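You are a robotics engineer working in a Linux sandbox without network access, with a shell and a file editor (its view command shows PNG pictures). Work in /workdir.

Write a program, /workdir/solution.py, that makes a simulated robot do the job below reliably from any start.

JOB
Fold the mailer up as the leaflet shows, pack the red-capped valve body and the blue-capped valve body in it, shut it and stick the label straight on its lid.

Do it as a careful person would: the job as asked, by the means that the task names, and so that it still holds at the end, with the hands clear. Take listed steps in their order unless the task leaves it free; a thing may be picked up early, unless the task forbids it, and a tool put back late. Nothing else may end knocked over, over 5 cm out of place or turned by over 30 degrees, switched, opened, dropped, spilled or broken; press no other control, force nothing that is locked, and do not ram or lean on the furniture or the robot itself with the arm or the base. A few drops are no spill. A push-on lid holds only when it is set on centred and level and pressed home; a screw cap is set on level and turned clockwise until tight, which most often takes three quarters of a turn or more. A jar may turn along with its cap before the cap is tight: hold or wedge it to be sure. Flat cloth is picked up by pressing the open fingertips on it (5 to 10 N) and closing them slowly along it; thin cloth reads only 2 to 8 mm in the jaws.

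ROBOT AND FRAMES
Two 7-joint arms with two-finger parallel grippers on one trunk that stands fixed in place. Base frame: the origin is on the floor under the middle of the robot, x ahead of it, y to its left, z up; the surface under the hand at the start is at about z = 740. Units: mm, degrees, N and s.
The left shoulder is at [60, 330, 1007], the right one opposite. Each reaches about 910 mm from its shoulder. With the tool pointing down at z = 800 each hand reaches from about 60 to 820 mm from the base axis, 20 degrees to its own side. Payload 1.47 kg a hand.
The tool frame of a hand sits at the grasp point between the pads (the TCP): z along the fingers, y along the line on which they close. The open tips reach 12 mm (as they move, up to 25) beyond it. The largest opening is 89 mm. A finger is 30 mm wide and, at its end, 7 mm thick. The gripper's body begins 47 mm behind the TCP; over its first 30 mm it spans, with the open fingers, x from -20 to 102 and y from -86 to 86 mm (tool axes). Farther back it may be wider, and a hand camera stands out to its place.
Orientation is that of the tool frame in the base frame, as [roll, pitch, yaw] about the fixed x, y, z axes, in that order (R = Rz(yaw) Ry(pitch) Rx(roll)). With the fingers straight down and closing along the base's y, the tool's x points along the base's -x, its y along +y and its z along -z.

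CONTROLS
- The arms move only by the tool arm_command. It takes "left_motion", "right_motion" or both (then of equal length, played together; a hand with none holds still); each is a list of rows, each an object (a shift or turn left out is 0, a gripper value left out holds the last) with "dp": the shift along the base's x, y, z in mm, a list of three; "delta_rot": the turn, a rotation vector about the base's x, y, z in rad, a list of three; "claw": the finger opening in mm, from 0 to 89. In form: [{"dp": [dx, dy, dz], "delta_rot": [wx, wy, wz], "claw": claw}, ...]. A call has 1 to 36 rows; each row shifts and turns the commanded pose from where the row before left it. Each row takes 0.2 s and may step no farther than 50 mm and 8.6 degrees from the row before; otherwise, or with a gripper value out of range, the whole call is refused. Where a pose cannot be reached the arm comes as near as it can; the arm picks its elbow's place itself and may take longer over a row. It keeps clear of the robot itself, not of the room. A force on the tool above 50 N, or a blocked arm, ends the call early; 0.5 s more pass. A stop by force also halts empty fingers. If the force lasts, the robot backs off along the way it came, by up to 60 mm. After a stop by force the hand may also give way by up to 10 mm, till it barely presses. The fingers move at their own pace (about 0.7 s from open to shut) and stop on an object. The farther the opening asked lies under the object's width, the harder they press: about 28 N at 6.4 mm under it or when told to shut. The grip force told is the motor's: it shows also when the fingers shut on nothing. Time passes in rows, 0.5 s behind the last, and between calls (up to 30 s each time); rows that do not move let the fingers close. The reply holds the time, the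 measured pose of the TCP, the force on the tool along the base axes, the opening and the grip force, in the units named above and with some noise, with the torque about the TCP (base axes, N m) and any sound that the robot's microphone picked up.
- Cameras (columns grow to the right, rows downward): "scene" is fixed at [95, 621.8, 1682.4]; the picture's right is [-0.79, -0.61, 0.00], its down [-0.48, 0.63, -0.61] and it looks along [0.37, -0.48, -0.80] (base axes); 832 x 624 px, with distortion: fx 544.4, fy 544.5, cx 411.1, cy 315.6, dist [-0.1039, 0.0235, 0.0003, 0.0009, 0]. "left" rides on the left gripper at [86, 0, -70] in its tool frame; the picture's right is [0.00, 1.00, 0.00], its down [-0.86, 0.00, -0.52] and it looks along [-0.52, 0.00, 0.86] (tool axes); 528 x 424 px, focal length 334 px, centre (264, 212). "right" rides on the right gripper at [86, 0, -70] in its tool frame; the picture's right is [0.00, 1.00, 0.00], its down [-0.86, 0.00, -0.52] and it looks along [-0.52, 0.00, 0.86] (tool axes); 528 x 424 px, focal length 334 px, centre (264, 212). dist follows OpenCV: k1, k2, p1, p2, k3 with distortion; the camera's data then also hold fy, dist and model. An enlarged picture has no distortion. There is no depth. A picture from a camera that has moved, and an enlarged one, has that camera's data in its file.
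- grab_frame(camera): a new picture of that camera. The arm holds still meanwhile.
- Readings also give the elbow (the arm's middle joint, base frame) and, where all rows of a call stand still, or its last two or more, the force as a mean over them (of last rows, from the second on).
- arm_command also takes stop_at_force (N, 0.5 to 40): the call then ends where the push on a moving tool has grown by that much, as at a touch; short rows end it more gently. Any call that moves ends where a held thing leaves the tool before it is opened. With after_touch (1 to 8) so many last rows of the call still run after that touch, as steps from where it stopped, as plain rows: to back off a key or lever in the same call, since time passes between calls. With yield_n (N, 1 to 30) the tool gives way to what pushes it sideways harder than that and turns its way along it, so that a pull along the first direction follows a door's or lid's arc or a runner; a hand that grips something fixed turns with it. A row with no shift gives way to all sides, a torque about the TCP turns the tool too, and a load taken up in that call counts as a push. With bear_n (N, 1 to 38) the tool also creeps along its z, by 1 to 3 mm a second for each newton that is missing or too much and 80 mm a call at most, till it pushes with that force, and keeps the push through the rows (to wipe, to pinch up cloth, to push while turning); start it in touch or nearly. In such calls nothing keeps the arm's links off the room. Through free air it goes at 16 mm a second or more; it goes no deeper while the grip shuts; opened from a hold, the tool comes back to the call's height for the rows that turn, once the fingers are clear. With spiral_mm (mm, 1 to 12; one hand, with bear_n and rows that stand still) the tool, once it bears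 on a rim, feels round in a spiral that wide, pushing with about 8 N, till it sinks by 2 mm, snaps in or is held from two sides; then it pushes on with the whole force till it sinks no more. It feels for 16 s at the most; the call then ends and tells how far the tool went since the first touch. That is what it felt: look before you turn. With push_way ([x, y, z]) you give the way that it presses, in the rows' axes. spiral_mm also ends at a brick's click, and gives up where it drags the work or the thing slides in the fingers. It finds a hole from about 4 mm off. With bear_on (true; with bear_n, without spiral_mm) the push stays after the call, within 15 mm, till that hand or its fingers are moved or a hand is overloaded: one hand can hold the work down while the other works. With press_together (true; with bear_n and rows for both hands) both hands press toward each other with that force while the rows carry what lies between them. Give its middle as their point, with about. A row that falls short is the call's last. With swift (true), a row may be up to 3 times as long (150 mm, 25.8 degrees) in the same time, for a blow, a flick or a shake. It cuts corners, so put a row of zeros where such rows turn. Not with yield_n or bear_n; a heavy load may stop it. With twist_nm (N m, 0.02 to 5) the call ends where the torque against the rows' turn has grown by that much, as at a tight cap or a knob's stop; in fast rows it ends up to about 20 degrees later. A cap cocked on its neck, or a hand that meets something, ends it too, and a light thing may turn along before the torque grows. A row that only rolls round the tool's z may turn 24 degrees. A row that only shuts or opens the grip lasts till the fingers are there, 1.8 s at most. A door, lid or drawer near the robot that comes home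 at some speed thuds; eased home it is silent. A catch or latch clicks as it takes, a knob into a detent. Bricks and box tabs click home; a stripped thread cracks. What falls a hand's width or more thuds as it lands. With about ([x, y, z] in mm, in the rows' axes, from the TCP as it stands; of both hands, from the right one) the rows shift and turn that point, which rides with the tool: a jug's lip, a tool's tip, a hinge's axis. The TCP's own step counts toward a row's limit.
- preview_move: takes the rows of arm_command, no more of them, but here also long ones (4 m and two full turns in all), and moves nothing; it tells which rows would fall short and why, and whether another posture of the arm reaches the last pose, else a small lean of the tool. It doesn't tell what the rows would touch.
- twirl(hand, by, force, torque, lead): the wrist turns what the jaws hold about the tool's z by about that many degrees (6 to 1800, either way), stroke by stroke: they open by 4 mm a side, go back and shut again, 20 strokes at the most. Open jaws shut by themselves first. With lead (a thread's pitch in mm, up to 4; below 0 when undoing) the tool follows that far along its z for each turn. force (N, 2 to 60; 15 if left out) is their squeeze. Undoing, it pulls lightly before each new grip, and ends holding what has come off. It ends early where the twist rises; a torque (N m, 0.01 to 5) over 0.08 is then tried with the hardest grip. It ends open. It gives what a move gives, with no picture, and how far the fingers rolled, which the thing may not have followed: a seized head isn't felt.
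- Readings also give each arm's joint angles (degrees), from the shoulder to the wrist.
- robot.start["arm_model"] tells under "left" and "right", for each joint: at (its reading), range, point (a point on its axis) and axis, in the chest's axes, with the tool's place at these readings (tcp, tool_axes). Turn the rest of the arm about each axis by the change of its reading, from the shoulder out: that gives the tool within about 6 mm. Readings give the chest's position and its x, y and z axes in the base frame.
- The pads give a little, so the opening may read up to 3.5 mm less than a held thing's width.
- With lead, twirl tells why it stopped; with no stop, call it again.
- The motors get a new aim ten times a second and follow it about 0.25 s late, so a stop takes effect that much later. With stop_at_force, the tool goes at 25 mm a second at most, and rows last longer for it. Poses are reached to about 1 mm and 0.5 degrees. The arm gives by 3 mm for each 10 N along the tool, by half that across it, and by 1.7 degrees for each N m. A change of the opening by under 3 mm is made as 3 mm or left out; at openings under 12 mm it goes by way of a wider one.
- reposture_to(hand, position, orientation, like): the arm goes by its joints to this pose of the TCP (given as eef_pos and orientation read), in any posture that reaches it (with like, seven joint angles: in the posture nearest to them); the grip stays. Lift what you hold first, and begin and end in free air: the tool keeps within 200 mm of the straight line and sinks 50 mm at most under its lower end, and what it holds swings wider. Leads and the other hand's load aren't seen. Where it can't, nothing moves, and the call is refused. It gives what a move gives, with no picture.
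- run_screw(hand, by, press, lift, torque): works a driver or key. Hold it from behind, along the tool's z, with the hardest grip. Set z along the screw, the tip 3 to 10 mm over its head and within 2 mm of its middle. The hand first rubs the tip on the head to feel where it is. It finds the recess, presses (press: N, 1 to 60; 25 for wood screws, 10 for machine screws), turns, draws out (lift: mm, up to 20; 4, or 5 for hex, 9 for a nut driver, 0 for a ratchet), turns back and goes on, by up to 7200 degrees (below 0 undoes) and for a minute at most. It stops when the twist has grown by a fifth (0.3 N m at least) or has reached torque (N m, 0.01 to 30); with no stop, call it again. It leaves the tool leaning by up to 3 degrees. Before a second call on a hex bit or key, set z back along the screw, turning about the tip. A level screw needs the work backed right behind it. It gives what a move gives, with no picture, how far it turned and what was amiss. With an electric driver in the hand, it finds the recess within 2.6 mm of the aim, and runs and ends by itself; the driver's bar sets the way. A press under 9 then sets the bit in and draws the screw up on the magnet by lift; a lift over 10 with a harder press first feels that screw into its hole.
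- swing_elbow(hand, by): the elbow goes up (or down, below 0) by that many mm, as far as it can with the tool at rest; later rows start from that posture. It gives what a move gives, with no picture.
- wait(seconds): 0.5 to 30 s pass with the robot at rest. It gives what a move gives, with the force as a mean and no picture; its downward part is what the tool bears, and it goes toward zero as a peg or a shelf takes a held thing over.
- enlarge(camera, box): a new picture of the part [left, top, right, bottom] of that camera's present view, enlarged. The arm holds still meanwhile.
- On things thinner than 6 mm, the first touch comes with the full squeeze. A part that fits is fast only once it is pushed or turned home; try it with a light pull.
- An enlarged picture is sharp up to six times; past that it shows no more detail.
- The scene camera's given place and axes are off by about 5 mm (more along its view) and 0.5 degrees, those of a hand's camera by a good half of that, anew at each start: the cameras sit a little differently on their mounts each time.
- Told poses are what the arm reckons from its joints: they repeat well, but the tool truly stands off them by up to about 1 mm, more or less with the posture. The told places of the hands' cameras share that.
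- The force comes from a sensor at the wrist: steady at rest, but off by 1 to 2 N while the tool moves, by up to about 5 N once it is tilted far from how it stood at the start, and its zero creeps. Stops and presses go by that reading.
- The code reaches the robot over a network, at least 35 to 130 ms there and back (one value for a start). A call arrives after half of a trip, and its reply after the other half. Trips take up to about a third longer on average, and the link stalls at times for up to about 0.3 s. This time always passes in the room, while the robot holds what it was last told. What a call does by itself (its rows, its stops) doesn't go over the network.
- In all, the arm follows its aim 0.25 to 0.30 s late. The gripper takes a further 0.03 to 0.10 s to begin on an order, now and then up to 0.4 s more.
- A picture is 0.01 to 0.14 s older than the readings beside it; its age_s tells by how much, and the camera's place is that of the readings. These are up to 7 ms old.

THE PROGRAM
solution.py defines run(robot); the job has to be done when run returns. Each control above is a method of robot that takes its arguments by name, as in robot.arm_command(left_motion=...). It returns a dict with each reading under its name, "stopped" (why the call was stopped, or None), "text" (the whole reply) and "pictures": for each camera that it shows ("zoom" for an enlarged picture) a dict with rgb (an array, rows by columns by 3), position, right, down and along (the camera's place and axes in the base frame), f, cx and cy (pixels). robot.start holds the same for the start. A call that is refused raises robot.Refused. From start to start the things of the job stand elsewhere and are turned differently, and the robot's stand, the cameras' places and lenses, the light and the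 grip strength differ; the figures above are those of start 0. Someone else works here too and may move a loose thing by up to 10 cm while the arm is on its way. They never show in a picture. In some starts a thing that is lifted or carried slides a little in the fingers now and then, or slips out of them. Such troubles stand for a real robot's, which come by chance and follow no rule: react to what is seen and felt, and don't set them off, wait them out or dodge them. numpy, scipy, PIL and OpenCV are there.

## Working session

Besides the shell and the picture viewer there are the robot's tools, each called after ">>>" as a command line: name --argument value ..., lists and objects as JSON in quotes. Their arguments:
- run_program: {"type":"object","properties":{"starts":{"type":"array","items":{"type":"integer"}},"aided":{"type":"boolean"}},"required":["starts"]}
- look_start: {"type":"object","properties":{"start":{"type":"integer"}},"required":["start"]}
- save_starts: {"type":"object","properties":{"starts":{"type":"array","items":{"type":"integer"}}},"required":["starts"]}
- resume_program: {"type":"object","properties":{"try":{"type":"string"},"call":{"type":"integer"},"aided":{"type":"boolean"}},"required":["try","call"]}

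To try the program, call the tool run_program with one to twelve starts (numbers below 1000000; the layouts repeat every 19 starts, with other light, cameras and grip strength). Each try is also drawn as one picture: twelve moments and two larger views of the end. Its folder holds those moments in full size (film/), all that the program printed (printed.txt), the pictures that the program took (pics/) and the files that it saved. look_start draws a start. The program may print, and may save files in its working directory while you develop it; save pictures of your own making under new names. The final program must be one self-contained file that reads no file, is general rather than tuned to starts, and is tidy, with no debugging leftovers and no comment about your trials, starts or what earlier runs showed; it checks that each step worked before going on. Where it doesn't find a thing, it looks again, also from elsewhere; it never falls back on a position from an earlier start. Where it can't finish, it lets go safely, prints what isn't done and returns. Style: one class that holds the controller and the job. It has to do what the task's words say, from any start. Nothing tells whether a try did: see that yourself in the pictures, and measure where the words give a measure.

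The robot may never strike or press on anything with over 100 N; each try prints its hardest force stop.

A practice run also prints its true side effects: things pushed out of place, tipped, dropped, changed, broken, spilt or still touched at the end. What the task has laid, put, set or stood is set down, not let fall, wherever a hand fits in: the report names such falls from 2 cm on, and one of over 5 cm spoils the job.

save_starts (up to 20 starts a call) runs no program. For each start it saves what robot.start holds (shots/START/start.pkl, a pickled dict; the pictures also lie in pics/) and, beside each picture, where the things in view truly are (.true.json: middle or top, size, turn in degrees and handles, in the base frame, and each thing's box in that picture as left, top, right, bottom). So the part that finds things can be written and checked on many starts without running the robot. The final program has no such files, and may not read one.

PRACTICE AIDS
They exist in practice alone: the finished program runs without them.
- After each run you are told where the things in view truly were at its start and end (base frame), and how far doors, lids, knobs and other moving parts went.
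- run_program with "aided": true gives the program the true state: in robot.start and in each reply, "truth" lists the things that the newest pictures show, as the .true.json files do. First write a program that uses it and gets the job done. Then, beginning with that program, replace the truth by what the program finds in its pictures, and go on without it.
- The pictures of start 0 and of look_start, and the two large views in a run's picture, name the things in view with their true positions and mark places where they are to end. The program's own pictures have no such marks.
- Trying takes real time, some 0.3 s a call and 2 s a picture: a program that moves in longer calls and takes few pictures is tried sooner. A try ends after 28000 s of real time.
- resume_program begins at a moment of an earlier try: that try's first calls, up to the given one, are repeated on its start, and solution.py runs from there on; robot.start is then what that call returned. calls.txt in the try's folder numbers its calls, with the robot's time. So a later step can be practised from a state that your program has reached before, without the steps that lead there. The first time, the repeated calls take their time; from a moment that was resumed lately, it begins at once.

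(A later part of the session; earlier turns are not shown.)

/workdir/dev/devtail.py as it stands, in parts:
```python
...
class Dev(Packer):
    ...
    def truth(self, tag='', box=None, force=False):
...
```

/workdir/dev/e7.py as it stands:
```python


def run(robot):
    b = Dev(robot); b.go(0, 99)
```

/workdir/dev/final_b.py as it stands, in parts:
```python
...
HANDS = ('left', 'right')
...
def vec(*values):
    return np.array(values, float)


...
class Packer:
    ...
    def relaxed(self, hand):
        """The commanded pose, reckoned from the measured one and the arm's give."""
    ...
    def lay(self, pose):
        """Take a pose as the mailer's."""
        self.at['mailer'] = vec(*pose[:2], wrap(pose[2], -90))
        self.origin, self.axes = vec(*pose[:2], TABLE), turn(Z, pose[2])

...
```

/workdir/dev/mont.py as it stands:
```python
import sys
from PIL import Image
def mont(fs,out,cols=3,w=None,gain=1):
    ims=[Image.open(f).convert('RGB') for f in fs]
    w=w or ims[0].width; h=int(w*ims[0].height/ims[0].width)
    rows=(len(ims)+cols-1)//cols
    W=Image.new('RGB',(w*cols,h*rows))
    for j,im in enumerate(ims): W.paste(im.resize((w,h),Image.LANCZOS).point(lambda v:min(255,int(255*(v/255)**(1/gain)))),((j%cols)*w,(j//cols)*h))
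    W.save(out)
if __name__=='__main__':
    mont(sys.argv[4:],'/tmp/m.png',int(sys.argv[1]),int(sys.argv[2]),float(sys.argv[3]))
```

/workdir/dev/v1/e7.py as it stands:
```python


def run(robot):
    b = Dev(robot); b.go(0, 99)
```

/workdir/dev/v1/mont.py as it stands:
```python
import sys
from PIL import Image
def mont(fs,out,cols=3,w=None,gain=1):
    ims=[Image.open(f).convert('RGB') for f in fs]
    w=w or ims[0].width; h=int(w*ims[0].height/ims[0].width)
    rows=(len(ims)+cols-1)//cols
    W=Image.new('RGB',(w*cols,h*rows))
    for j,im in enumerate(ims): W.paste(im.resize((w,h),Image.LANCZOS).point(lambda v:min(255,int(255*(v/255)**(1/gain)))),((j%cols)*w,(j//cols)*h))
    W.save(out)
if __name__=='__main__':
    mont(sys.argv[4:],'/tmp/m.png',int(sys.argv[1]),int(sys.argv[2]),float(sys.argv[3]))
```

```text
truly, parts that move: mailer right lid wing turns from 90 (shut) to 0 (open) degrees: 0 at the start, 0 to 157.1 on the way, 91 at the end; mailer right back ear turns from 90 (shut) to 0 (open) degrees: 0 at the start, 0 to 129.7 on the way, 89.4 at the end; mailer left wall top turns from 90 (shut) to 0 (open) degrees: 0 at the start, -0.1 to 101 on the way, 82.6 at the end; mailer left inner wall turns from 90 (shut) to 0 (open) degrees: 0 at the start, -0.1 to 109 on the way, 96.8 at the end; mailer left front ear turns from 90 (shut) to 0 (open) degrees: -0 at the start, -0 to 148.6 on the way, 89.4 at the end; mailer left outer wall turns from 90 (shut) to 0 (open) degrees: -0 at the start, -0.6 to 90.3 on the way, 89.7 at the end; mailer right wall top turns from 90 (shut) to 0 (open) degrees: 0 at the start, 0 to 99.6 on the way, 82.7 at the end; mailer right outer wall turns from 90 (shut) to 0 (open) degrees: -0 at the start, -1.1 to 90.3 on the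 way, 89.7 at the end
The mailer is folded, packed, shut and labelled.

start 1025: the program ran to its end; ended at 674 s after 365 calls; force stops 0; side effects: none; picture: runs/096_start1025/film.png
truly, at the start (base frame, mm): mailer middle [368.0, -30.0, 741.0], turned -88.0 degrees; red-capped valve body middle [390.0, 453.0, 767.0], turned -5.0 degrees; mailer inside top [372.0, -30.0, 743.0], turned -88.0 degrees; blue-capped valve body middle [645.0, 329.0, 767.0], turned -21.0 degrees; label middle [651.0, -379.0, 815.0], turned -72.0 degrees; mailer right back ear middle [453.0, -154.0, 741.0], turned to 0.0 degrees (shut 90.0, open 0.0); mailer right outer wall middle [372.0, -176.0, 741.0], turned to -0.0 degrees (shut 90.0, open 0.0); mailer right wall top middle [373.0, -217.0, 741.0], turned to 0.0 degrees (shut 90.0, open 0.0); mailer right lid wing middle [536.0, -150.0, 741.0], turned to 0.0 degrees (shut 90.0, open 0.0); mailer right inner wall middle [374.0, -257.0, 741.0], turned to 0.0 degrees (shut 90.0, open 0.0); mailer back wall middle [452.0, -28.0, 741.0], turned to -0.0 degrees (shut 90.0, open 0.0); mailer right front ear middle [289.0, -158.0, 741.0], turned to -0.0 degrees (shut 90.0, open 0.0); mailer lid middle [534.0, -26.0, 741.0], turned to -0.0 degrees (shut 90.0, open 0.0); mailer left inner wall middle [362.0, 196.0, 741.0], turned to 0.0 degrees (shut 90.0, open 0.0); mailer left wall top middle [363.0, 156.0, 741.0], turned to 0.0 degrees (shut 90.0, open 0.0); mailer left outer wall middle [364.0, 115.0, 741.0], turned to -0.0 degrees (shut 90.0, open 0.0)
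truly, at the end (base frame, mm): mailer middle [459.0, -25.0, 741.0], turned -89.0 degrees; label middle [459.0, -50.0, 817.0], turned -88.0 degrees; mailer right wall top middle [461.0, -130.0, 817.0], turned to 82.0 degrees (shut 90.0, open 0.0); mailer left wall top middle [457.0, 80.0, 817.0], turned to 82.3 degrees (shut 90.0, open 0.0); mailer right outer wall middle [461.0, -134.0, 779.0], turned to 89.7 degrees (shut 90.0, open 0.0); mailer right lid wing middle [464.0, -121.0, 788.0], turned to 92.1 degrees (shut 90.0, open 0.0); mailer right inner wall middle [461.0, -126.0, 781.0], turned to 97.4 degrees (shut 90.0, open 0.0); mailer left outer wall middle [457.0, 83.0, 779.0], turned to 89.7 degrees (shut 90.0, open 0.0); mailer left lid wing middle [460.0, 72.0, 788.0], turned to 89.9 degrees (shut 90.0, open 0.0); mailer left inner wall middle [457.0, 76.0, 781.0], turned to 97.1 degrees (shut 90.0, open 0.0); mailer lid middle [459.0, -25.0, 815.0], turned to 91.5 degrees (shut 90.0, open 0.0); mailer front wall middle [412.0, -26.0, 779.0], turned to 89.3 degrees (shut 90.0, open 0.0); mailer tuck flap middle [415.0, -26.0, 778.0], turned to 88.2 degrees (shut 90.0, open 0.0); mailer back wall middle [505.0, -24.0, 779.0], turned to 91.0 degrees (shut 90.0, open 0.0); label feeder middle [697.0, -364.0, 777.0], turned -72.0 degrees
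truly, parts that move: mailer right back ear turns from 90 (shut) to 0 (open) degrees: 0 at the start, 0 to 130.8 on the way, 89.4 at the end; mailer right outer wall turns from 90 (shut) to 0 (open) degrees: -0 at the start, -0.2 to 90.3 on the way, 89.7 at the end; mailer right wall top turns from 90 (shut) to 0 (open) degrees: 0 at the start, -0.1 to 99.5 on the way, 82 at the end; mailer right lid wing turns from 90 (shut) to 0 (open) degrees: 0 at the start, 0 to 158.9 on the way, 92.1 at the end; mailer right inner wall turns from 90 (shut) to 0 (open) degrees: 0 at the start, -0.1 to 109.8 on the way, 97.4 at the end; mailer back wall turns from 90 (shut) to 0 (open) degrees: -0 at the start, -0 to 125.6 on the way, 91 at the end; mailer right front ear turns from 90 (shut) to 0 (open) degrees: -0 at the start, -0 to 149 on the way, 89.4 at the end; mailer lid turns from 90 (shut) to 0 (open) degrees: -0 at the start, -1 to 91.5 on the way, 91.5 at the end
The mailer is folded, packed, shut and labelled.

start 1026: the program ran to its end; ended at 709 s after 376 calls; force stops 0; side effects: none; picture: runs/096_start1026/film.png
truly, at the start (base frame, mm): mailer middle [433.0, -17.0, 741.0], turned -91.0 degrees; red-capped valve body middle [501.0, 235.0, 767.0], turned 120.0 degrees; mailer inside top [437.0, -18.0, 743.0], turned -91.0 degrees; blue-capped valve body middle [385.0, 436.0, 767.0], turned 178.0 degrees; label middle [450.0, -371.0, 815.0], turned -93.0 degrees; mailer right wall top middle [428.0, -204.0, 741.0], turned to 0.0 degrees (shut 90.0, open 0.0); mailer right outer wall middle [429.0, -163.0, 741.0], turned to -0.0 degrees (shut 90.0, open 0.0); mailer right inner wall middle [427.0, -244.0, 741.0], turned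 to 0.0 degrees (shut 90.0, open 0.0); mailer right back ear middle [512.0, -145.0, 741.0], turned to 0.0 degrees (shut 90.0, open 0.0); mailer right front ear middle [347.0, -141.0, 741.0], turned to -0.0 degrees (shut 90.0, open 0.0); label feeder middle [498.0, -374.0, 777.0], turned -93.0 degrees; mailer right lid wing middle [594.0, -145.0, 741.0], turned to 0.0 degrees (shut 90.0, open 0.0); mailer left inner wall middle [438.0, 209.0, 741.0], turned to -0.0 degrees (shut 90.0, open 0.0); mailer left wall top middle [437.0, 169.0, 741.0], turned to -0.0 degrees (shut 90.0, open 0.0); mailer back wall middle [517.0, -19.0, 741.0], turned to -0.0 degrees (shut 90.0, open 0.0); mailer left outer wall middle [436.0, 129.0, 741.0], turned to -0.0 degrees (shut 90.0, open 0.0)
truly, at the end (base frame, mm): mailer middle [460.0, 46.0, 741.0], turned -89.0 degrees; label middle [461.0, 25.0, 817.0], turned -89.0 degrees; mailer left wall top middle [458.0, 151.0, 817.0], turned to 83.2 degrees (shut 90.0, open 0.0); label feeder middle [498.0, -374.0, 777.0], turned -93.0 degrees; mailer left lid wing middle [461.0, 142.0, 788.0], turned to 92.1 degrees (shut 90.0, open 0.0); mailer left outer wall middle [458.0, 155.0, 779.0], turned to 89.7 degrees (shut 90.0, open 0.0); mailer left inner wall middle [458.0, 148.0, 781.0], turned to 96.2 degrees (shut 90.0, open 0.0); mailer right wall top middle [462.0, -59.0, 817.0], turned to 82.5 degrees (shut 90.0, open 0.0); mailer lid middle [460.0, 46.0, 815.0], turned to 91.5 degrees (shut 90.0, open 0.0); mailer right front ear middle [436.0, -59.0, 778.0], turned to 89.4 degrees (shut 90.0, open 0.0); mailer right outer wall middle [462.0, -62.0, 779.0], turned to 89.7 degrees (shut 90.0, open 0.0); mailer right lid wing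 middle [465.0, -50.0, 788.0], turned to 91.8 degrees (shut 90.0, open 0.0); mailer right inner wall middle [462.0, -55.0, 781.0], turned to 96.9 degrees (shut 90.0, open 0.0); mailer tuck flap middle [416.0, 45.0, 778.0], turned to 88.2 degrees (shut 90.0, open 0.0); mailer front wall middle [413.0, 45.0, 779.0], turned to 89.3 degrees (shut 90.0, open 0.0); mailer back wall middle [506.0, 47.0, 779.0], turned to 91.0 degrees (shut 90.0, open 0.0)
truly, parts that move: mailer right wall top turns from 90 (shut) to 0 (open) degrees: 0 at the start, 0 to 99.4 on the way, 82.5 at the end; mailer right outer wall turns from 90 (shut) to 0 (open) degrees: -0 at the start, -0.8 to 90.3 on the way, 89.7 at the end; mailer right inner wall turns from 90 (shut) to 0 (open) degrees: 0 at the start, 0 to 109.7 on the way, 96.9 at the end; mailer right back ear turns from 90 (shut) to 0 (open) degrees: 0 at the start, 0 to 129.7 on the way, 89.4 at the end; mailer right front ear turns from 90 (shut) to 0 (open) degrees: -0 at the start, -0 to 150.7 on the way, 89.4 at the end; mailer right lid wing turns from 90 (shut) to 0 (open) degrees: 0 at the start, 0 to 158.3 on the way, 91.8 at the end; mailer left inner wall turns from 90 (shut) to 0 (open) degrees: -0 at the start, -0 to 109.3 on the way, 96.2 at the end; mailer left wall top turns from 90 (shut) to 0 (open) degrees: -0 at the start, -0.1 to 100.6 on the way, 83.2 at the end
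The mailer is folded, packed, shut and labelled.

start 1027: the program ran to its end; ended at 748 s after 408 calls; force stops 0; side effects: none; picture: runs/096_start1027/film.png
truly, at the start (base frame, mm): mailer middle [512.0, -7.0, 741.0], turned -84.0 degrees; red-capped valve body middle [693.0, 255.0, 767.0], turned 63.0 degrees; mailer inside top [516.0, -7.0, 743.0], turned -84.0 degrees; blue-capped valve body middle [667.0, 352.0, 767.0], turned 175.0 degrees; label middle [636.0, -392.0, 815.0], turned -66.0 degrees; mailer left inner wall middle [489.0, 218.0, 741.0], turned to 0.0 degrees (shut 90.0, open 0.0); mailer left wall top middle [493.0, 179.0, 741.0], turned to 0.0 degrees (shut 90.0, open 0.0); mailer right front ear middle [442.0, -140.0, 741.0], turned to -0.0 degrees (shut 90.0, open 0.0); mailer left outer wall middle [497.0, 138.0, 741.0], turned to -0.0 degrees (shut 90.0, open 0.0); mailer right wall top middle [530.0, -193.0, 741.0], turned to 0.0 degrees (shut 90.0, open 0.0); mailer right outer wall middle [526.0, -152.0, 741.0], turned to -0.0 degrees (shut 90.0, open 0.0); mailer right inner wall middle [534.0, -233.0, 741.0], turned to 0.0 degrees (shut 90.0, open 0.0); mailer left front ear middle [417.0, 109.0, 741.0], turned to -0.0 degrees (shut 90.0, open 0.0); mailer left back ear middle [581.0, 126.0, 741.0], turned to 0.0 degrees (shut 90.0, open 0.0); mailer front wall middle [428.0, -15.0, 741.0], turned to -0.0 degrees (shut 90.0, open 0.0); mailer right back ear middle [606.0, -124.0, 741.0], turned to 0.0 degrees (shut 90.0, open 0.0)
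truly, at the end (base frame, mm): mailer middle [493.0, 95.0, 741.0], turned -89.0 degrees; red-capped valve body middle [498.0, 53.0, 770.0], turned 91.0 degrees; label middle [636.0, -392.0, 815.0], turned -66.0 degrees; mailer left wall top middle [490.0, 200.0, 817.0], turned to 83.2 degrees (shut 90.0, open 0.0); mailer left lid wing middle [485.0, 190.0, 820.0], turned to 93.6 degrees (shut 90.0, open 0.0); mailer tuck flap middle [433.0, 93.0, 859.0], turned to 53.7 degrees (shut 90.0, open 0.0); mailer left outer wall middle [490.0, 203.0, 779.0], turned to 89.7 degrees (shut 90.0, open 0.0); mailer left inner wall middle [490.0, 196.0, 781.0], turned to 96.2 degrees (shut 90.0, open 0.0); mailer lid middle [502.0, 95.0, 843.0], turned to 52.8 degrees (shut 90.0, open 0.0); mailer front wall middle [447.0, 94.0, 779.0], turned to 91.0 degrees (shut 90.0, open 0.0); mailer back wall middle [539.0, 96.0, 779.0], turned to 91.0 degrees (shut 90.0, open 0.0); label feeder middle [679.0, -372.0, 777.0], turned -66.0 degrees; mailer right wall top middle [496.0, -10.0, 817.0], turned to 86.8 degrees (shut 90.0, open 0.0); mailer right lid wing middle [490.0, 0.0, 820.0], turned to 94.4 degrees (shut 90.0, open 0.0); mailer right outer wall middle [496.0, -14.0, 779.0], turned to 89.7 degrees (shut 90.0, open 0.0)
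truly, parts that move: mailer left inner wall turns from 90 (shut) to 0 (open) degrees: 0 at the start, 0 to 110.2 on the way, 96.2 at the end; mailer left wall top turns from 90 (shut) to 0 (open) degrees: 0 at the start, 0 to 100.3 on the way, 83.2 at the end; mailer right front ear turns from 90 (shut) to 0 (open) degrees: -0 at the start, -0 to 149.3 on the way, 89.4 at the end; mailer left outer wall turns from 90 (shut) to 0 (open) degrees: -0 at the start, -0.1 to 90.3 on the way, 89.7 at the end; mailer right wall top turns from 90 (shut) to 0 (open) degrees: 0 at the start, -0.1 to 99.6 on the way, 86.8 at the end; mailer right outer wall turns from 90 (shut) to 0 (open) degrees: -0 at the start, -0.1 to 90.3 on the way, 89.7 at the end; mailer right inner wall turns from 90 (shut) to 0 (open) degrees: 0 at the start, -0.1 to 109.7 on the way, 92.6 at the end; mailer left front ear turns from 90 (shut) to 0 (open) degrees: -0 at the start, -0 to 149.9 on the way, 89.4 at the end
Trouble in shutting the lid: the lid is not down.
Trouble in shutting the lid: the lid is not down.
Trouble in shutting the lid: the lid is not down.
Not done: shutting the lid, laying the label on, pressing the label on.

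start 1028: the program ran to its end; ended at 740 s after 429 calls; force stops 0; side effects: none; picture: runs/096_start1028/film.png
truly, at the start (base frame, mm): mailer middle [375.0, -112.0, 741.0], turned -126.0 degrees; red-capped valve body middle [325.0, 251.0, 767.0], turned -172.0 degrees; mailer inside top [379.0, -114.0, 743.0], turned -126.0 degrees; blue-capped valve body middle [426.0, 250.0, 767.0], turned -104.0 degrees; label middle [440.0, -473.0, 815.0], turned -66.0 degrees; mailer left inner wall middle [508.0, 72.0, 741.0], turned to 0.0 degrees (shut 90.0, open 0.0); mailer left wall top middle [485.0, 40.0, 741.0], turned to 0.0 degrees (shut 90.0, open 0.0); mailer right back ear middle [369.0, -261.0, 741.0], turned to 0.0 degrees (shut 90.0, open 0.0); mailer left front ear middle [382.0, 38.0, 741.0], turned to -0.0 degrees (shut 90.0, open 0.0); mailer back wall middle [444.0, -161.0, 741.0], turned to -0.0 degrees (shut 90.0, open 0.0); mailer right lid wing middle [436.0, -309.0, 741.0], turned to 0.0 degrees (shut 90.0, open 0.0); mailer left outer wall middle [461.0, 7.0, 741.0], turned to -0.0 degrees (shut 90.0, open 0.0); mailer lid middle [510.0, -209.0, 741.0], turned to -0.0 degrees (shut 90.0, open 0.0); mailer right outer wall middle [290.0, -230.0, 741.0], turned to -0.0 degrees (shut 90.0, open 0.0); mailer right wall top middle [266.0, -263.0, 741.0], turned to 0.0 degrees (shut 90.0, open 0.0); mailer tuck flap middle [574.0, -255.0, 741.0], turned to -0.0 degrees (shut 90.0, open 0.0)
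truly, at the end (base frame, mm): mailer middle [461.0, -13.0, 741.0], turned -89.0 degrees; label middle [461.0, -35.0, 817.0], turned -88.0 degrees; mailer right wall top middle [463.0, -118.0, 817.0], turned to 82.4 degrees (shut 90.0, open 0.0); mailer left wall top middle [458.0, 93.0, 817.0], turned to 83.0 degrees (shut 90.0, open 0.0); leaflet middle [689.0, 307.0, 873.0], turned -84.0 degrees; label feeder middle [484.0, -454.0, 777.0], turned -66.0 degrees; mailer right outer wall middle [463.0, -121.0, 779.0], turned to 89.7 degrees (shut 90.0, open 0.0); mailer right lid wing middle [466.0, -109.0, 788.0], turned to 91.7 degrees (shut 90.0, open 0.0); mailer right inner wall middle [463.0, -114.0, 781.0], turned to 97.0 degrees (shut 90.0, open 0.0); mailer left outer wall middle [458.0, 96.0, 779.0], turned to 89.7 degrees (shut 90.0, open 0.0); mailer left lid wing middle [462.0, 84.0, 788.0], turned to 90.6 degrees (shut 90.0, open 0.0); mailer left inner wall middle [458.0, 89.0, 781.0], turned to 96.4 degrees (shut 90.0, open 0.0); mailer lid middle [461.0, -13.0, 815.0], turned to 91.5 degrees (shut 90.0, open 0.0); mailer front wall middle [414.0, -14.0, 779.0], turned to 89.3 degrees (shut 90.0, open 0.0); mailer tuck flap middle [417.0, -14.0, 778.0], turned to 88.2 degrees (shut 90.0, open 0.0); mailer back wall middle [506.0, -12.0, 779.0], turned to 91.0 degrees (shut 90.0, open 0.0)
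truly, parts that move: mailer left inner wall turns from 90 (shut) to 0 (open) degrees: 0 at the start, 0 to 109.5 on the way, 96.4 at the end; mailer left wall top turns from 90 (shut) to 0 (open) degrees: 0 at the start, 0 to 99.6 on the way, 83 at the end; mailer right back ear turns from 90 (shut) to 0 (open) degrees: 0 at the start, 0 to 132.2 on the way, 89.4 at the end; mailer left front ear turns from 90 (shut) to 0 (open) degrees: -0 at the start, -0 to 147.4 on the way, 89.4 at the end; mailer back wall turns from 90 (shut) to 0 (open) degrees: -0 at the start, -0 to 124.2 on the way, 91 at the end; mailer right lid wing turns from 90 (shut) to 0 (open) degrees: 0 at the start, 0 to 158.1 on the way, 91.7 at the end; mailer left outer wall turns from 90 (shut) to 0 (open) degrees: -0 at the start, -0.2 to 90.3 on the way, 89.7 at the end; mailer lid turns from 90 (shut) to 0 (open) degrees: -0 at the start, -0 to 91.5 on the way, 91.5 at the end
Trouble in carrying the red valve: the grip is lost.
Trouble in packing the red valve: the red valve is not in its place.
Trouble in carrying the red valve: the grip is lost.
Trouble in packing the red valve: the red valve is not in its place.
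The mailer is folded, packed, shut and labelled.

start 1029: the program ran to its end; ended at 673 s after 375 calls; force stops 0; side effects: none; picture: runs/096_start1029/film.png
truly, at the start (base frame, mm): mailer middle [357.0, 75.0, 741.0], turned -110.0 degrees; red-capped valve body middle [298.0, 304.0, 767.0], turned -41.0 degrees; mailer inside top [361.0, 73.0, 743.0], turned -110.0 degrees; blue-capped valve body middle [402.0, 527.0, 767.0], turned -66.0 degrees; label middle [441.0, -243.0, 815.0], turned -108.0 degrees; leaflet middle [695.0, 448.0, 873.0], turned -94.0 degrees; mailer lid middle [514.0, 18.0, 741.0], turned to -0.0 degrees (shut 90.0, open 0.0); mailer left inner wall middle [435.0, 288.0, 741.0], turned to 0.0 degrees (shut 90.0, open 0.0); mailer tuck flap middle [588.0, -10.0, 741.0], turned to -0.0 degrees (shut 90.0, open 0.0); mailer back wall middle [437.0, 46.0, 741.0], turned to -0.0 degrees (shut 90.0, open 0.0); mailer left lid wing middle [555.0, 135.0, 741.0], turned to 0.0 degrees (shut 90.0, open 0.0); mailer right lid wing middle [469.0, -98.0, 741.0], turned to 0.0 degrees (shut 90.0, open 0.0); mailer left wall top middle [422.0, 250.0, 741.0], turned to 0.0 degrees (shut 90.0, open 0.0); mailer left back ear middle [478.0, 164.0, 741.0], turned to 0.0 degrees (shut 90.0, open 0.0); mailer right back ear middle [392.0, -71.0, 741.0], turned to 0.0 degrees (shut 90.0, open 0.0); mailer left outer wall middle [408.0, 212.0, 741.0], turned to -0.0 degrees (shut 90.0, open 0.0)
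truly, at the end (base frame, mm): mailer middle [458.0, 117.0, 741.0], turned -89.0 degrees; label middle [458.0, 88.0, 816.0], turned -88.0 degrees; mailer left wall top middle [456.0, 222.0, 817.0], turned to 82.8 degrees (shut 90.0, open 0.0); mailer left lid wing middle [459.0, 214.0, 788.0], turned to 90.9 degrees (shut 90.0, open 0.0); mailer left outer wall middle [456.0, 226.0, 779.0], turned to 89.7 degrees (shut 90.0, open 0.0); mailer left inner wall middle [456.0, 219.0, 781.0], turned to 96.6 degrees (shut 90.0, open 0.0); label feeder middle [487.0, -257.0, 777.0], turned -108.0 degrees; mailer lid middle [459.0, 117.0, 815.0], turned to 91.5 degrees (shut 90.0, open 0.0); mailer tuck flap middle [415.0, 116.0, 778.0], turned to 88.2 degrees (shut 90.0, open 0.0); mailer front wall middle [412.0, 116.0, 779.0], turned to 89.3 degrees (shut 90.0, open 0.0); mailer back wall middle [504.0, 118.0, 779.0], turned to 91.0 degrees (shut 90.0, open 0.0); leaflet middle [695.0, 448.0, 873.0], turned -94.0 degrees; mailer right wall top middle [461.0, 12.0, 817.0], turned to 85.8 degrees (shut 90.0, open 0.0); mailer right lid wing middle [464.0, 21.0, 788.0], turned to 91.6 degrees (shut 90.0, open 0.0); mailer right inner wall middle [461.0, 16.0, 780.0], turned to 93.6 degrees (shut 90.0, open 0.0); mailer right outer wall middle [461.0, 9.0, 779.0], turned to 89.7 degrees (shut 90.0, open 0.0)
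truly, parts that move: mailer lid turns from 90 (shut) to 0 (open) degrees: -0 at the start, -2.5 to 91.5 on the way, 91.5 at the end; mailer left inner wall turns from 90 (shut) to 0 (open) degrees: 0 at the start, 0 to 110 on the way, 96.6 at the end; mailer tuck flap turns from 90 (shut) to 0 (open) degrees: -0 at the start, -0 to 116.4 on the way, 88.2 at the end; mailer back wall turns from 90 (shut) to 0 (open) degrees: -0 at the start, -0 to 127.4 on the way, 91 at the end; mailer left lid wing turns from 90 (shut) to 0 (open) degrees: 0 at the start, 0 to 157 on the way, 90.9 at the end; mailer right lid wing turns from 90 (shut) to 0 (open) degrees: 0 at the start, 0 to 158.2 on the way, 91.6 at the end; mailer left wall top turns from 90 (shut) to 0 (open) degrees: 0 at the start, 0 to 99.6 on the way, 82.8 at the end; mailer left back ear turns from 90 (shut) to 0 (open) degrees: 0 at the start, 0 to 134.4 on the way, 89.4 at the end
The mailer is folded, packed, shut and labelled.

start 1030: the program ran to its end; ended at 687 s after 377 calls; force stops 0; side effects: none; picture: runs/096_start1030/film.png
truly, at the start (base frame, mm): mailer middle [360.0, -17.0, 741.0], turned -103.0 degrees; red-capped valve body middle [320.0, 342.0, 767.0], turned 66.0 degrees; mailer inside top [364.0, -17.0, 743.0], turned -103.0 degrees; blue-capped valve body middle [525.0, 424.0, 767.0], turned 106.0 degrees; label middle [468.0, -426.0, 815.0], turned -55.0 degrees; mailer right back ear middle [413.0, -157.0, 741.0], turned to 0.0 degrees (shut 90.0, open 0.0); mailer right lid wing middle [494.0, -173.0, 741.0], turned to 0.0 degrees (shut 90.0, open 0.0); mailer back wall middle [442.0, -35.0, 741.0], turned to -0.0 degrees (shut 90.0,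 open 0.0); mailer lid middle [523.0, -53.0, 741.0], turned to -0.0 degrees (shut 90.0, open 0.0); mailer right outer wall middle [328.0, -159.0, 741.0], turned to -0.0 degrees (shut 90.0, open 0.0); mailer right wall top middle [319.0, -199.0, 741.0], turned to 0.0 degrees (shut 90.0, open 0.0); mailer tuck flap middle [600.0, -70.0, 741.0], turned to -0.0 degrees (shut 90.0, open 0.0); leaflet middle [806.0, 297.0, 873.0], turned -83.0 degrees; mailer right inner wall middle [311.0, -238.0, 741.0], turned to 0.0 degrees (shut 90.0, open 0.0); mailer right front ear middle [252.0, -121.0, 741.0], turned to -0.0 degrees (shut 90.0, open 0.0); mailer left back ear middle [468.0, 88.0, 741.0], turned to 0.0 degrees (shut 90.0, open 0.0)
truly, at the end (base frame, mm): mailer middle [459.0, 45.0, 741.0], turned -89.0 degrees; label middle [458.0, 23.0, 817.0], turned -88.0 degrees; mailer left wall top middle [456.0, 150.0, 817.0], turned to 83.6 degrees (shut 90.0, open 0.0); mailer left lid wing middle [460.0, 141.0, 788.0], turned to 91.8 degrees (shut 90.0, open 0.0); label feeder middle [507.0, -398.0, 777.0], turned -55.0 degrees; mailer left outer wall middle [456.0, 154.0, 779.0], turned to 89.7 degrees (shut 90.0, open 0.0); mailer left inner wall middle [456.0, 147.0, 781.0], turned to 95.8 degrees (shut 90.0, open 0.0); mailer right wall top middle [461.0, -60.0, 817.0], turned to 83.1 degrees (shut 90.0, open 0.0); mailer lid middle [459.0, 45.0, 815.0], turned to 91.5 degrees (shut 90.0, open 0.0); mailer right outer wall middle [461.0, -63.0, 779.0], turned to 89.7 degrees (shut 90.0, open 0.0); mailer right lid wing middle [464.0, -50.0, 788.0], turned to 92.5 degrees (shut 90.0, open 0.0); mailer right inner wall middle [461.0, -56.0, 781.0], turned to 96.3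 degrees (shut 90.0, open 0.0); mailer tuck flap middle [415.0, 44.0, 778.0], turned to 88.2 degrees (shut 90.0, open 0.0); mailer front wall middle [412.0, 44.0, 779.0], turned to 89.3 degrees (shut 90.0, open 0.0); mailer back wall middle [504.0, 46.0, 779.0], turned to 91.0 degrees (shut 90.0, open 0.0); leaflet middle [806.0, 297.0, 873.0], turned -83.0 degrees
truly, parts that move: mailer right back ear turns from 90 (shut) to 0 (open) degrees: 0 at the start, 0 to 135.5 on the way, 89.4 at the end; mailer right lid wing turns from 90 (shut) to 0 (open) degrees: 0 at the start, 0 to 159.5 on the way, 92.5 at the end; mailer back wall turns from 90 (shut) to 0 (open) degrees: -0 at the start, -0 to 125.7 on the way, 91 at the end; mailer lid turns from 90 (shut) to 0 (open) degrees: -0 at the start, -2.6 to 91.5 on the way, 91.5 at the end; mailer right outer wall turns from 90 (shut) to 0 (open) degrees: -0 at the start, -0.6 to 90.3 on the way, 89.7 at the end; mailer right wall top turns from 90 (shut) to 0 (open) degrees: 0 at the start, 0 to 99.3 on the way, 83.1 at the end; mailer tuck flap turns from 90 (shut) to 0 (open) degrees: -0 at the start, -0 to 118.3 on the way, 88.2 at the end; mailer right inner wall turns from 90 (shut) to 0 (open) degrees: 0 at the start, 0 to 109.5 on the way, 96.3 at the end
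The mailer is folded, packed, shut and labelled.

start 1031: the program ran to its end; ended at 741 s after 422 calls; force stops 0; side effects: none; picture: runs/096_start1031/film.png
truly, at the start (base frame, mm): mailer middle [356.0, 68.0, 741.0], turned -89.0 degrees; red-capped valve body middle [571.0, 237.0, 767.0], turned -21.0 degrees; mailer inside top [360.0, 68.0, 743.0], turned -89.0 degrees; blue-capped valve body middle [388.0, 412.0, 767.0], turned 19.0 degrees; label middle [602.0, -322.0, 815.0], turned -58.0 degrees; mailer right back ear middle [440.0, -56.0, 741.0], turned to 0.0 degrees (shut 90.0, open 0.0); mailer right wall top middle [359.0, -119.0, 741.0], turned to 0.0 degrees (shut 90.0, open 0.0); mailer right inner wall middle [360.0, -159.0, 741.0], turned to 0.0 degrees (shut 90.0, open 0.0); mailer right outer wall middle [358.0, -78.0, 741.0], turned to -0.0 degrees (shut 90.0, open 0.0); mailer right lid wing middle [523.0, -53.0, 741.0], turned to 0.0 degrees (shut 90.0, open 0.0); mailer right front ear middle [276.0, -59.0, 741.0], turned to -0.0 degrees (shut 90.0, open 0.0); mailer back wall middle [440.0, 69.0, 741.0], turned to -0.0 degrees (shut 90.0, open 0.0); mailer lid middle [522.0, 71.0, 741.0], turned to -0.0 degrees (shut 90.0, open 0.0); label feeder middle [643.0, -296.0, 777.0], turned -58.0 degrees; mailer left inner wall middle [352.0, 295.0, 741.0], turned to 0.0 degrees (shut 90.0, open 0.0); mailer left wall top middle [353.0, 255.0, 741.0], turned to 0.0 degrees (shut 90.0, open 0.0)
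truly, at the end (base frame, mm): mailer middle [458.0, 118.0, 741.0], turned -89.0 degrees; label middle [457.0, 96.0, 817.0], turned -88.0 degrees; mailer left wall top middle [455.0, 223.0, 817.0], turned to 83.0 degrees (shut 90.0, open 0.0); mailer left lid wing middle [459.0, 214.0, 788.0], turned to 92.0 degrees (shut 90.0, open 0.0); mailer left outer wall middle [455.0, 226.0, 779.0], turned to 89.7 degrees (shut 90.0, open 0.0); mailer left inner wall middle [455.0, 219.0, 781.0], turned to 96.4 degrees (shut 90.0, open 0.0); mailer lid middle [458.0, 118.0, 815.0], turned to 91.5 degrees (shut 90.0, open 0.0); mailer tuck flap middle [414.0, 117.0, 778.0], turned to 88.2 degrees (shut 90.0, open 0.0); mailer front wall middle [411.0, 117.0, 779.0], turned to 89.3 degrees (shut 90.0, open 0.0); mailer back wall middle [504.0, 119.0, 779.0], turned to 91.0 degrees (shut 90.0, open 0.0); label feeder middle [643.0, -296.0, 777.0], turned -58.0 degrees; mailer right wall top middle [460.0, 13.0, 817.0], turned to 82.6 degrees (shut 90.0, open 0.0); mailer right lid wing middle [463.0, 22.0, 788.0], turned to 92.2 degrees (shut 90.0, open 0.0); mailer right inner wall middle [460.0, 16.0, 781.0], turned to 96.8 degrees (shut 90.0, open 0.0); leaflet middle [780.0, 311.0, 873.0], turned -96.0 degrees; mailer right outer wall middle [461.0, 9.0, 779.0], turned to 89.7 degrees (shut 90.0, open 0.0)
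truly, parts that move: mailer right back ear turns from 90 (shut) to 0 (open) degrees: 0 at the start, 0 to 134.5 on the way, 89.4 at the end; mailer right wall top turns from 90 (shut) to 0 (open) degrees: 0 at the start, -0.1 to 99.6 on the way, 82.6 at the end; mailer right inner wall turns from 90 (shut) to 0 (open) degrees: 0 at the start, 0 to 109.6 on the way, 96.8 at the end; mailer right outer wall turns from 90 (shut) to 0 (open) degrees: -0 at the start, -0 to 90.3 on the way, 89.7 at the end; mailer right lid wing turns from 90 (shut) to 0 (open) degrees: 0 at the start, 0 to 158.9 on the way, 92.2 at the end; mailer right front ear turns from 90 (shut) to 0 (open) degrees: -0 at the start, -0 to 148 on the way, 89.4 at the end; mailer back wall turns from 90 (shut) to 0 (open) degrees: -0 at the start, -0 to 127.1 on the way, 91 at the end; mailer lid turns from 90 (shut) to 0 (open) degrees: -0 at the start, -2.3 to 91.5 on the way, 91.5 at the end
Trouble in carrying the red valve: the grip is lost.
Trouble in packing the red valve: the red valve is not in its place.
The mailer is folded, packed, shut and labelled.
```

View /workdir/runs/096_start1027/film.png

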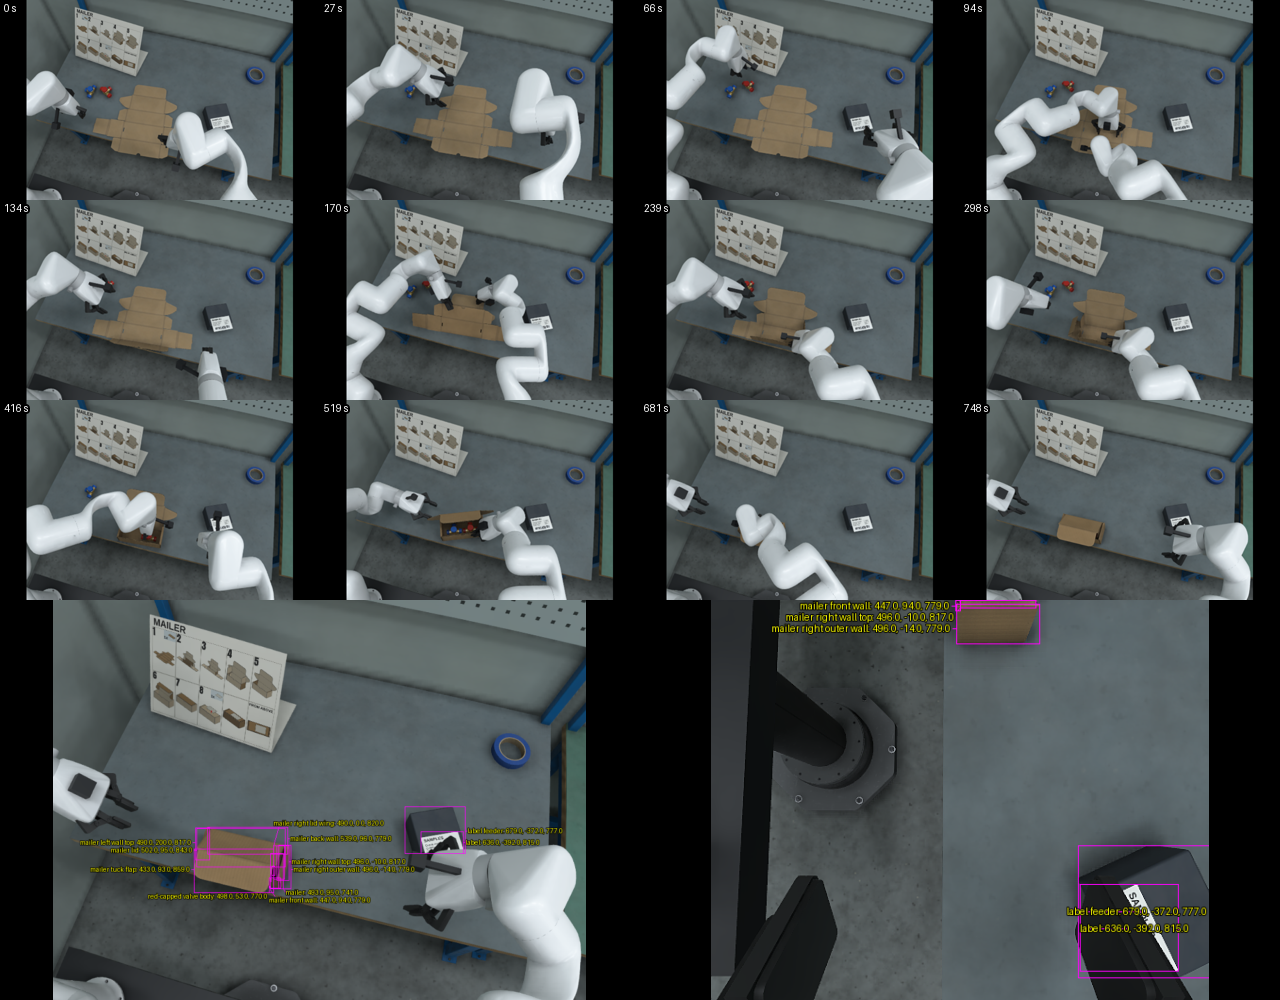

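```bash
cd /workdir; ls runs/096_start1027 runs/096_start1027/pics | tail -30 | tr '\n' ' '; tail -75 runs/096_start1027/calls.txt | cut -c1-110 | head -40; dev/b e7.py
```

```text
336_left.json 336_left.png 349_right.json 349_right.png 363_right.json 363_right.png 370_right.json 370_right.png 388_right.json 388_right.png 392_right.json 392_right.png 398_right.json 398_right.png 402_right.json 402_right.png 419_right.json 419_right.png 423_right.json 423_right.png 428_right.json 428_right.png 432_right.json 432_right.png 435_right.json 435_right.png 452_right.json 452_right.png 456_right.json 456_right.png 334 624.2 s arm_command
335 626.4 s arm_command
336 631.0 s wait
337 633.6 s arm_command
338 636.1 s arm_command
339 638.5 s reposture_to
340 639.4 s arm_command
341 639.4 s grab_frame
342 640.6 s arm_command
343 641.9 s reposture_to
344 642.7 s arm_command
345 642.8 s grab_frame
346 644.0 s arm_command
347 646.5 s arm_command
348 648.8 s reposture_to
349 650.4 s arm_command
350 650.5 s grab_frame
351 651.8 s arm_command
352 654.9 s reposture_to
353 655.7 s arm_command
354 655.8 s grab_frame
355 658.5 s reposture_to
356 660.4 s arm_command
357 663.6 s arm_command
358 664.8 s arm_command
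359 666.6 s arm_command
360 668.5 s arm_command
361 670.6 s arm_command
362 673.0 s arm_command
363 674.3 s arm_command
364 676.5 s arm_command
365 681.1 s wait
366 682.9 s arm_command
367 684.6 s arm_command
368 686.2 s reposture_to
369 687.5 s arm_command
370 687.6 s grab_frame
371 688.8 s arm_command
372 690.9 s reposture_to
373 692.5 s arm_command
```

>>> run_program --starts '[1027]' --aided true

```text
start 1027: the program ran to its end; ended at 729 s after 414 calls; force stops 0; side effects: none; picture: runs/097_start1027/film.png
truly, at the start (base frame, mm): mailer middle [512.0, -7.0, 741.0], turned -84.0 degrees; red-capped valve body middle [693.0, 255.0, 767.0], turned 63.0 degrees; mailer inside top [516.0, -7.0, 743.0], turned -84.0 degrees; blue-capped valve body middle [667.0, 352.0, 767.0], turned 175.0 degrees; label middle [636.0, -392.0, 815.0], turned -66.0 degrees; mailer left inner wall middle [489.0, 218.0, 741.0], turned to 0.0 degrees (shut 90.0, open 0.0); mailer left wall top middle [493.0, 179.0, 741.0], turned to 0.0 degrees (shut 90.0, open 0.0); mailer right front ear middle [442.0, -140.0, 741.0], turned to -0.0 degrees (shut 90.0, open 0.0); mailer left outer wall middle [497.0, 138.0, 741.0], turned to -0.0 degrees (shut 90.0, open 0.0); mailer right wall top middle [530.0, -193.0, 741.0], turned to 0.0 degrees (shut 90.0, open 0.0); mailer right outer wall middle [526.0, -152.0, 741.0], turned to -0.0 degrees (shut 90.0, open 0.0); mailer right inner wall middle [534.0, -233.0, 741.0], turned to 0.0 degrees (shut 90.0, open 0.0); mailer left front ear middle [417.0, 109.0, 741.0], turned to -0.0 degrees (shut 90.0, open 0.0); mailer left back ear middle [581.0, 126.0, 741.0], turned to 0.0 degrees (shut 90.0, open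 0.0); mailer front wall middle [428.0, -15.0, 741.0], turned to -0.0 degrees (shut 90.0, open 0.0); mailer right back ear middle [606.0, -124.0, 741.0], turned to 0.0 degrees (shut 90.0, open 0.0)
truly, at the end (base frame, mm): mailer middle [494.0, 81.0, 741.0], turned -89.0 degrees; label middle [493.0, 59.0, 817.0], turned -89.0 degrees; mailer left wall top middle [492.0, 187.0, 817.0], turned to 87.3 degrees (shut 90.0, open 0.0); mailer left lid wing middle [495.0, 178.0, 788.0], turned to 91.6 degrees (shut 90.0, open 0.0); mailer left outer wall middle [492.0, 190.0, 779.0], turned to 89.6 degrees (shut 90.0, open 0.0); mailer left inner wall middle [492.0, 183.0, 780.0], turned to 92.2 degrees (shut 90.0, open 0.0); mailer lid middle [494.0, 81.0, 815.0], turned to 91.5 degrees (shut 90.0, open 0.0); mailer front wall middle [447.0, 81.0, 779.0], turned to 89.3 degrees (shut 90.0, open 0.0); mailer tuck flap middle [450.0, 81.0, 778.0], turned to 88.2 degrees (shut 90.0, open 0.0); mailer back wall middle [540.0, 82.0, 779.0], turned to 91.0 degrees (shut 90.0, open 0.0); mailer right wall top middle [495.0, -24.0, 817.0], turned to 87.1 degrees (shut 90.0, open 0.0); label feeder middle [679.0, -372.0, 777.0], turned -66.0 degrees; mailer right outer wall middle [495.0, -27.0, 779.0], turned to 89.6 degrees (shut 90.0, open 0.0); mailer right lid wing middle [498.0, -14.0, 788.0], turned to 93.6 degrees (shut 90.0, open 0.0); mailer right inner wall middle [495.0, -20.0, 780.0], turned to 92.4 degrees (shut 90.0, open 0.0)
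truly, parts that move: mailer left inner wall turns from 90 (shut) to 0 (open) degrees: 0 at the start, 0 to 111.1 on the way, 92.2 at the end; mailer left wall top turns from 90 (shut) to 0 (open) degrees: 0 at the start, 0 to 100.5 on the way, 87.3 at the end; mailer right front ear turns from 90 (shut) to 0 (open) degrees: -0 at the start, -0 to 147.4 on the way, 89.4 at the end; mailer left outer wall turns from 90 (shut) to 0 (open) degrees: -0 at the start, -0.1 to 90.3 on the way, 89.6 at the end; mailer right wall top turns from 90 (shut) to 0 (open) degrees: 0 at the start, -0.2 to 99.5 on the way, 87.1 at the end; mailer right outer wall turns from 90 (shut) to 0 (open) degrees: -0 at the start, -0 to 90.3 on the way, 89.6 at the end; mailer right inner wall turns from 90 (shut) to 0 (open) degrees: 0 at the start, -0.1 to 110 on the way, 92.4 at the end; mailer left front ear turns from 90 (shut) to 0 (open) degrees: -0 at the start, -0 to 148.4 on the way, 89.4 at the end
```

```bash
cd /workdir; sed -n '300,336p' runs/096_start1027/calls.txt | awk '{printf "%s %s %s; ", $1,$2,$4}'; echo; W=130 dev/ps 1027 11 12 097 | tail -24; cd runs/096_start1027/pics; python3 ../../../dev/mont.py 3 520 1.2 363_right.png 370_right.png 392_right.png
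```

```text
300 561.7 arm_command; 301 563.9 arm_command; 302 567.3 reposture_to; 303 568.6 arm_command; 304 568.7 grab_frame; 305 569.9 arm_command; 306 573.3 reposture_to; 307 574.6 arm_command; 308 579.0 arm_command; 309 581.0 arm_command; 310 582.8 arm_command; 311 584.2 arm_command; 312 588.8 wait; 313 592.2 arm_command; 314 594.6 arm_command; 315 596.3 reposture_to; 316 597.1 arm_command; 317 597.2 grab_frame; 318 598.7 arm_command; 319 600.8 arm_command; 320 602.8 arm_command; 321 603.9 arm_command; 322 605.0 reposture_to; 323 605.8 arm_command; 324 605.9 grab_frame; 325 607.1 arm_command; 326 608.7 reposture_to; 327 610.5 arm_command; 328 613.5 arm_command; 329 614.7 arm_command; 330 616.5 arm_command; 331 618.9 arm_command; 332 620.5 arm_command; 333 623.0 arm_command; 334 624.2 arm_command; 335 626.4 arm_command; 336 631.0 wait; 
580 fit card [491.9 79.1 -100.5] 0.66 true [491. 77. -101.]
590 . wing r [128.7 71.7 119.7] F [0 -1 0] w 59.7 g 0
592 . wing r [112.3 31.7 119.6] F [2 0 0] w 56.6 g 0
594 . wing r [55.9 27.2 120.4] F [1 -2 1] w 49.8 g 0
595 . wing r [54.7 37. 119.8] F [0 -2 1] w 22.0 g 1
603 . wing r [199.1 17.1 199.1] F [0 -1 0] w 88.9 g 0
610 stands_out right False
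610 route label [494.3 84. -88. ]
611 . slide l [-38.9 -54.4 54.9] F [0 0 0] w 3.0 g 25
611 end 493,81,741/-89/0 bw=89 fw=90 liw=92 llw=111 lwt=88 l=5 rlw=94 rwt=87 tf=53
612 #### 12 shutting the lid
620 fit card [494.3 83.2 -89.1] 0.68 true [493. 82. -89.]
626 . shut r [-0.3 33. 172.4] F [-1 -1 3] w 47.1 g 0
627 . shut r [-0.7 30.3 155.8] F [0 -3 7] w 30.4 g 2
629 . shut r [-0.7 8.7 147.3] F [0 -2 6] w 30.4 g 1
631 . shut r [-1. -11.3 127. ] F [1 -4 9] w 37.2 g 5
633 . shut r [-0.9 -25.7 102.3] F [-2 -3 4] w 39.1 g 1
636 . shut r [-0.5 -43.8 100.6] F [-1 0 3] w 62.3 g 1
637 . shut r [-0.7 -48. 80.1] F [0 -1 3] w 61.9 g 0
639 . shut r [-0.8 -44.3 71.6] F [0 2 8] w 63.5 g 3
646 . shut r [0.4 -48.1 126.1] F [-1 -1 0] w 61.6 g 0
650 fit card [492.5 81.3 -89.1] 0.88 true [493. 82. -89.]
654 stands_out right False
654 end 493,82,741/-89/0 bw=91 fw=89 liw=92 llw=92 lwt=87 l=92 rlw=94 rwt=87 tf=88 label 636,-392,815/-66/0
```

View /tmp/m.png

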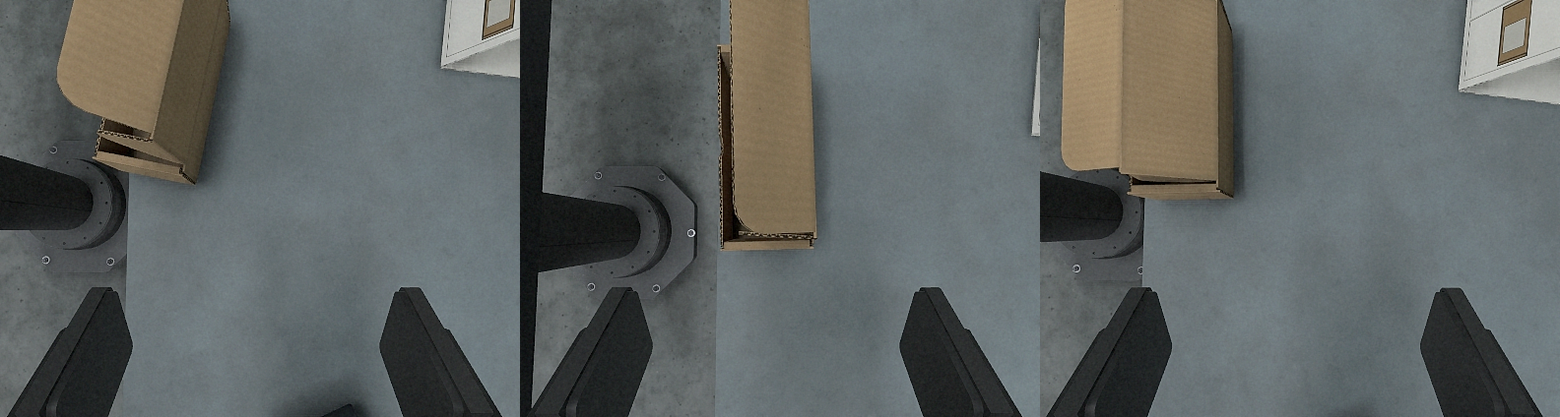

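```bash
cd /workdir; cat > dev/x7.py <<'E'
def _attempt(self, what, step, *a):
    self.lay(vec(493.5,95,-89)); self.aim = {h: self.relaxed(h) for h in HANDS}; self.truth('start', force=True); self.T['x']=1
    try: step(*a); return True
    except Trouble as t: self.log('RETRY', t); return False
Dev.attempt = _attempt
Dev.focus = (0, -20, 90)
E
V="shut+" dev/rs 097 1027 12 13 x7.py
```

```text
resume at call 345
```

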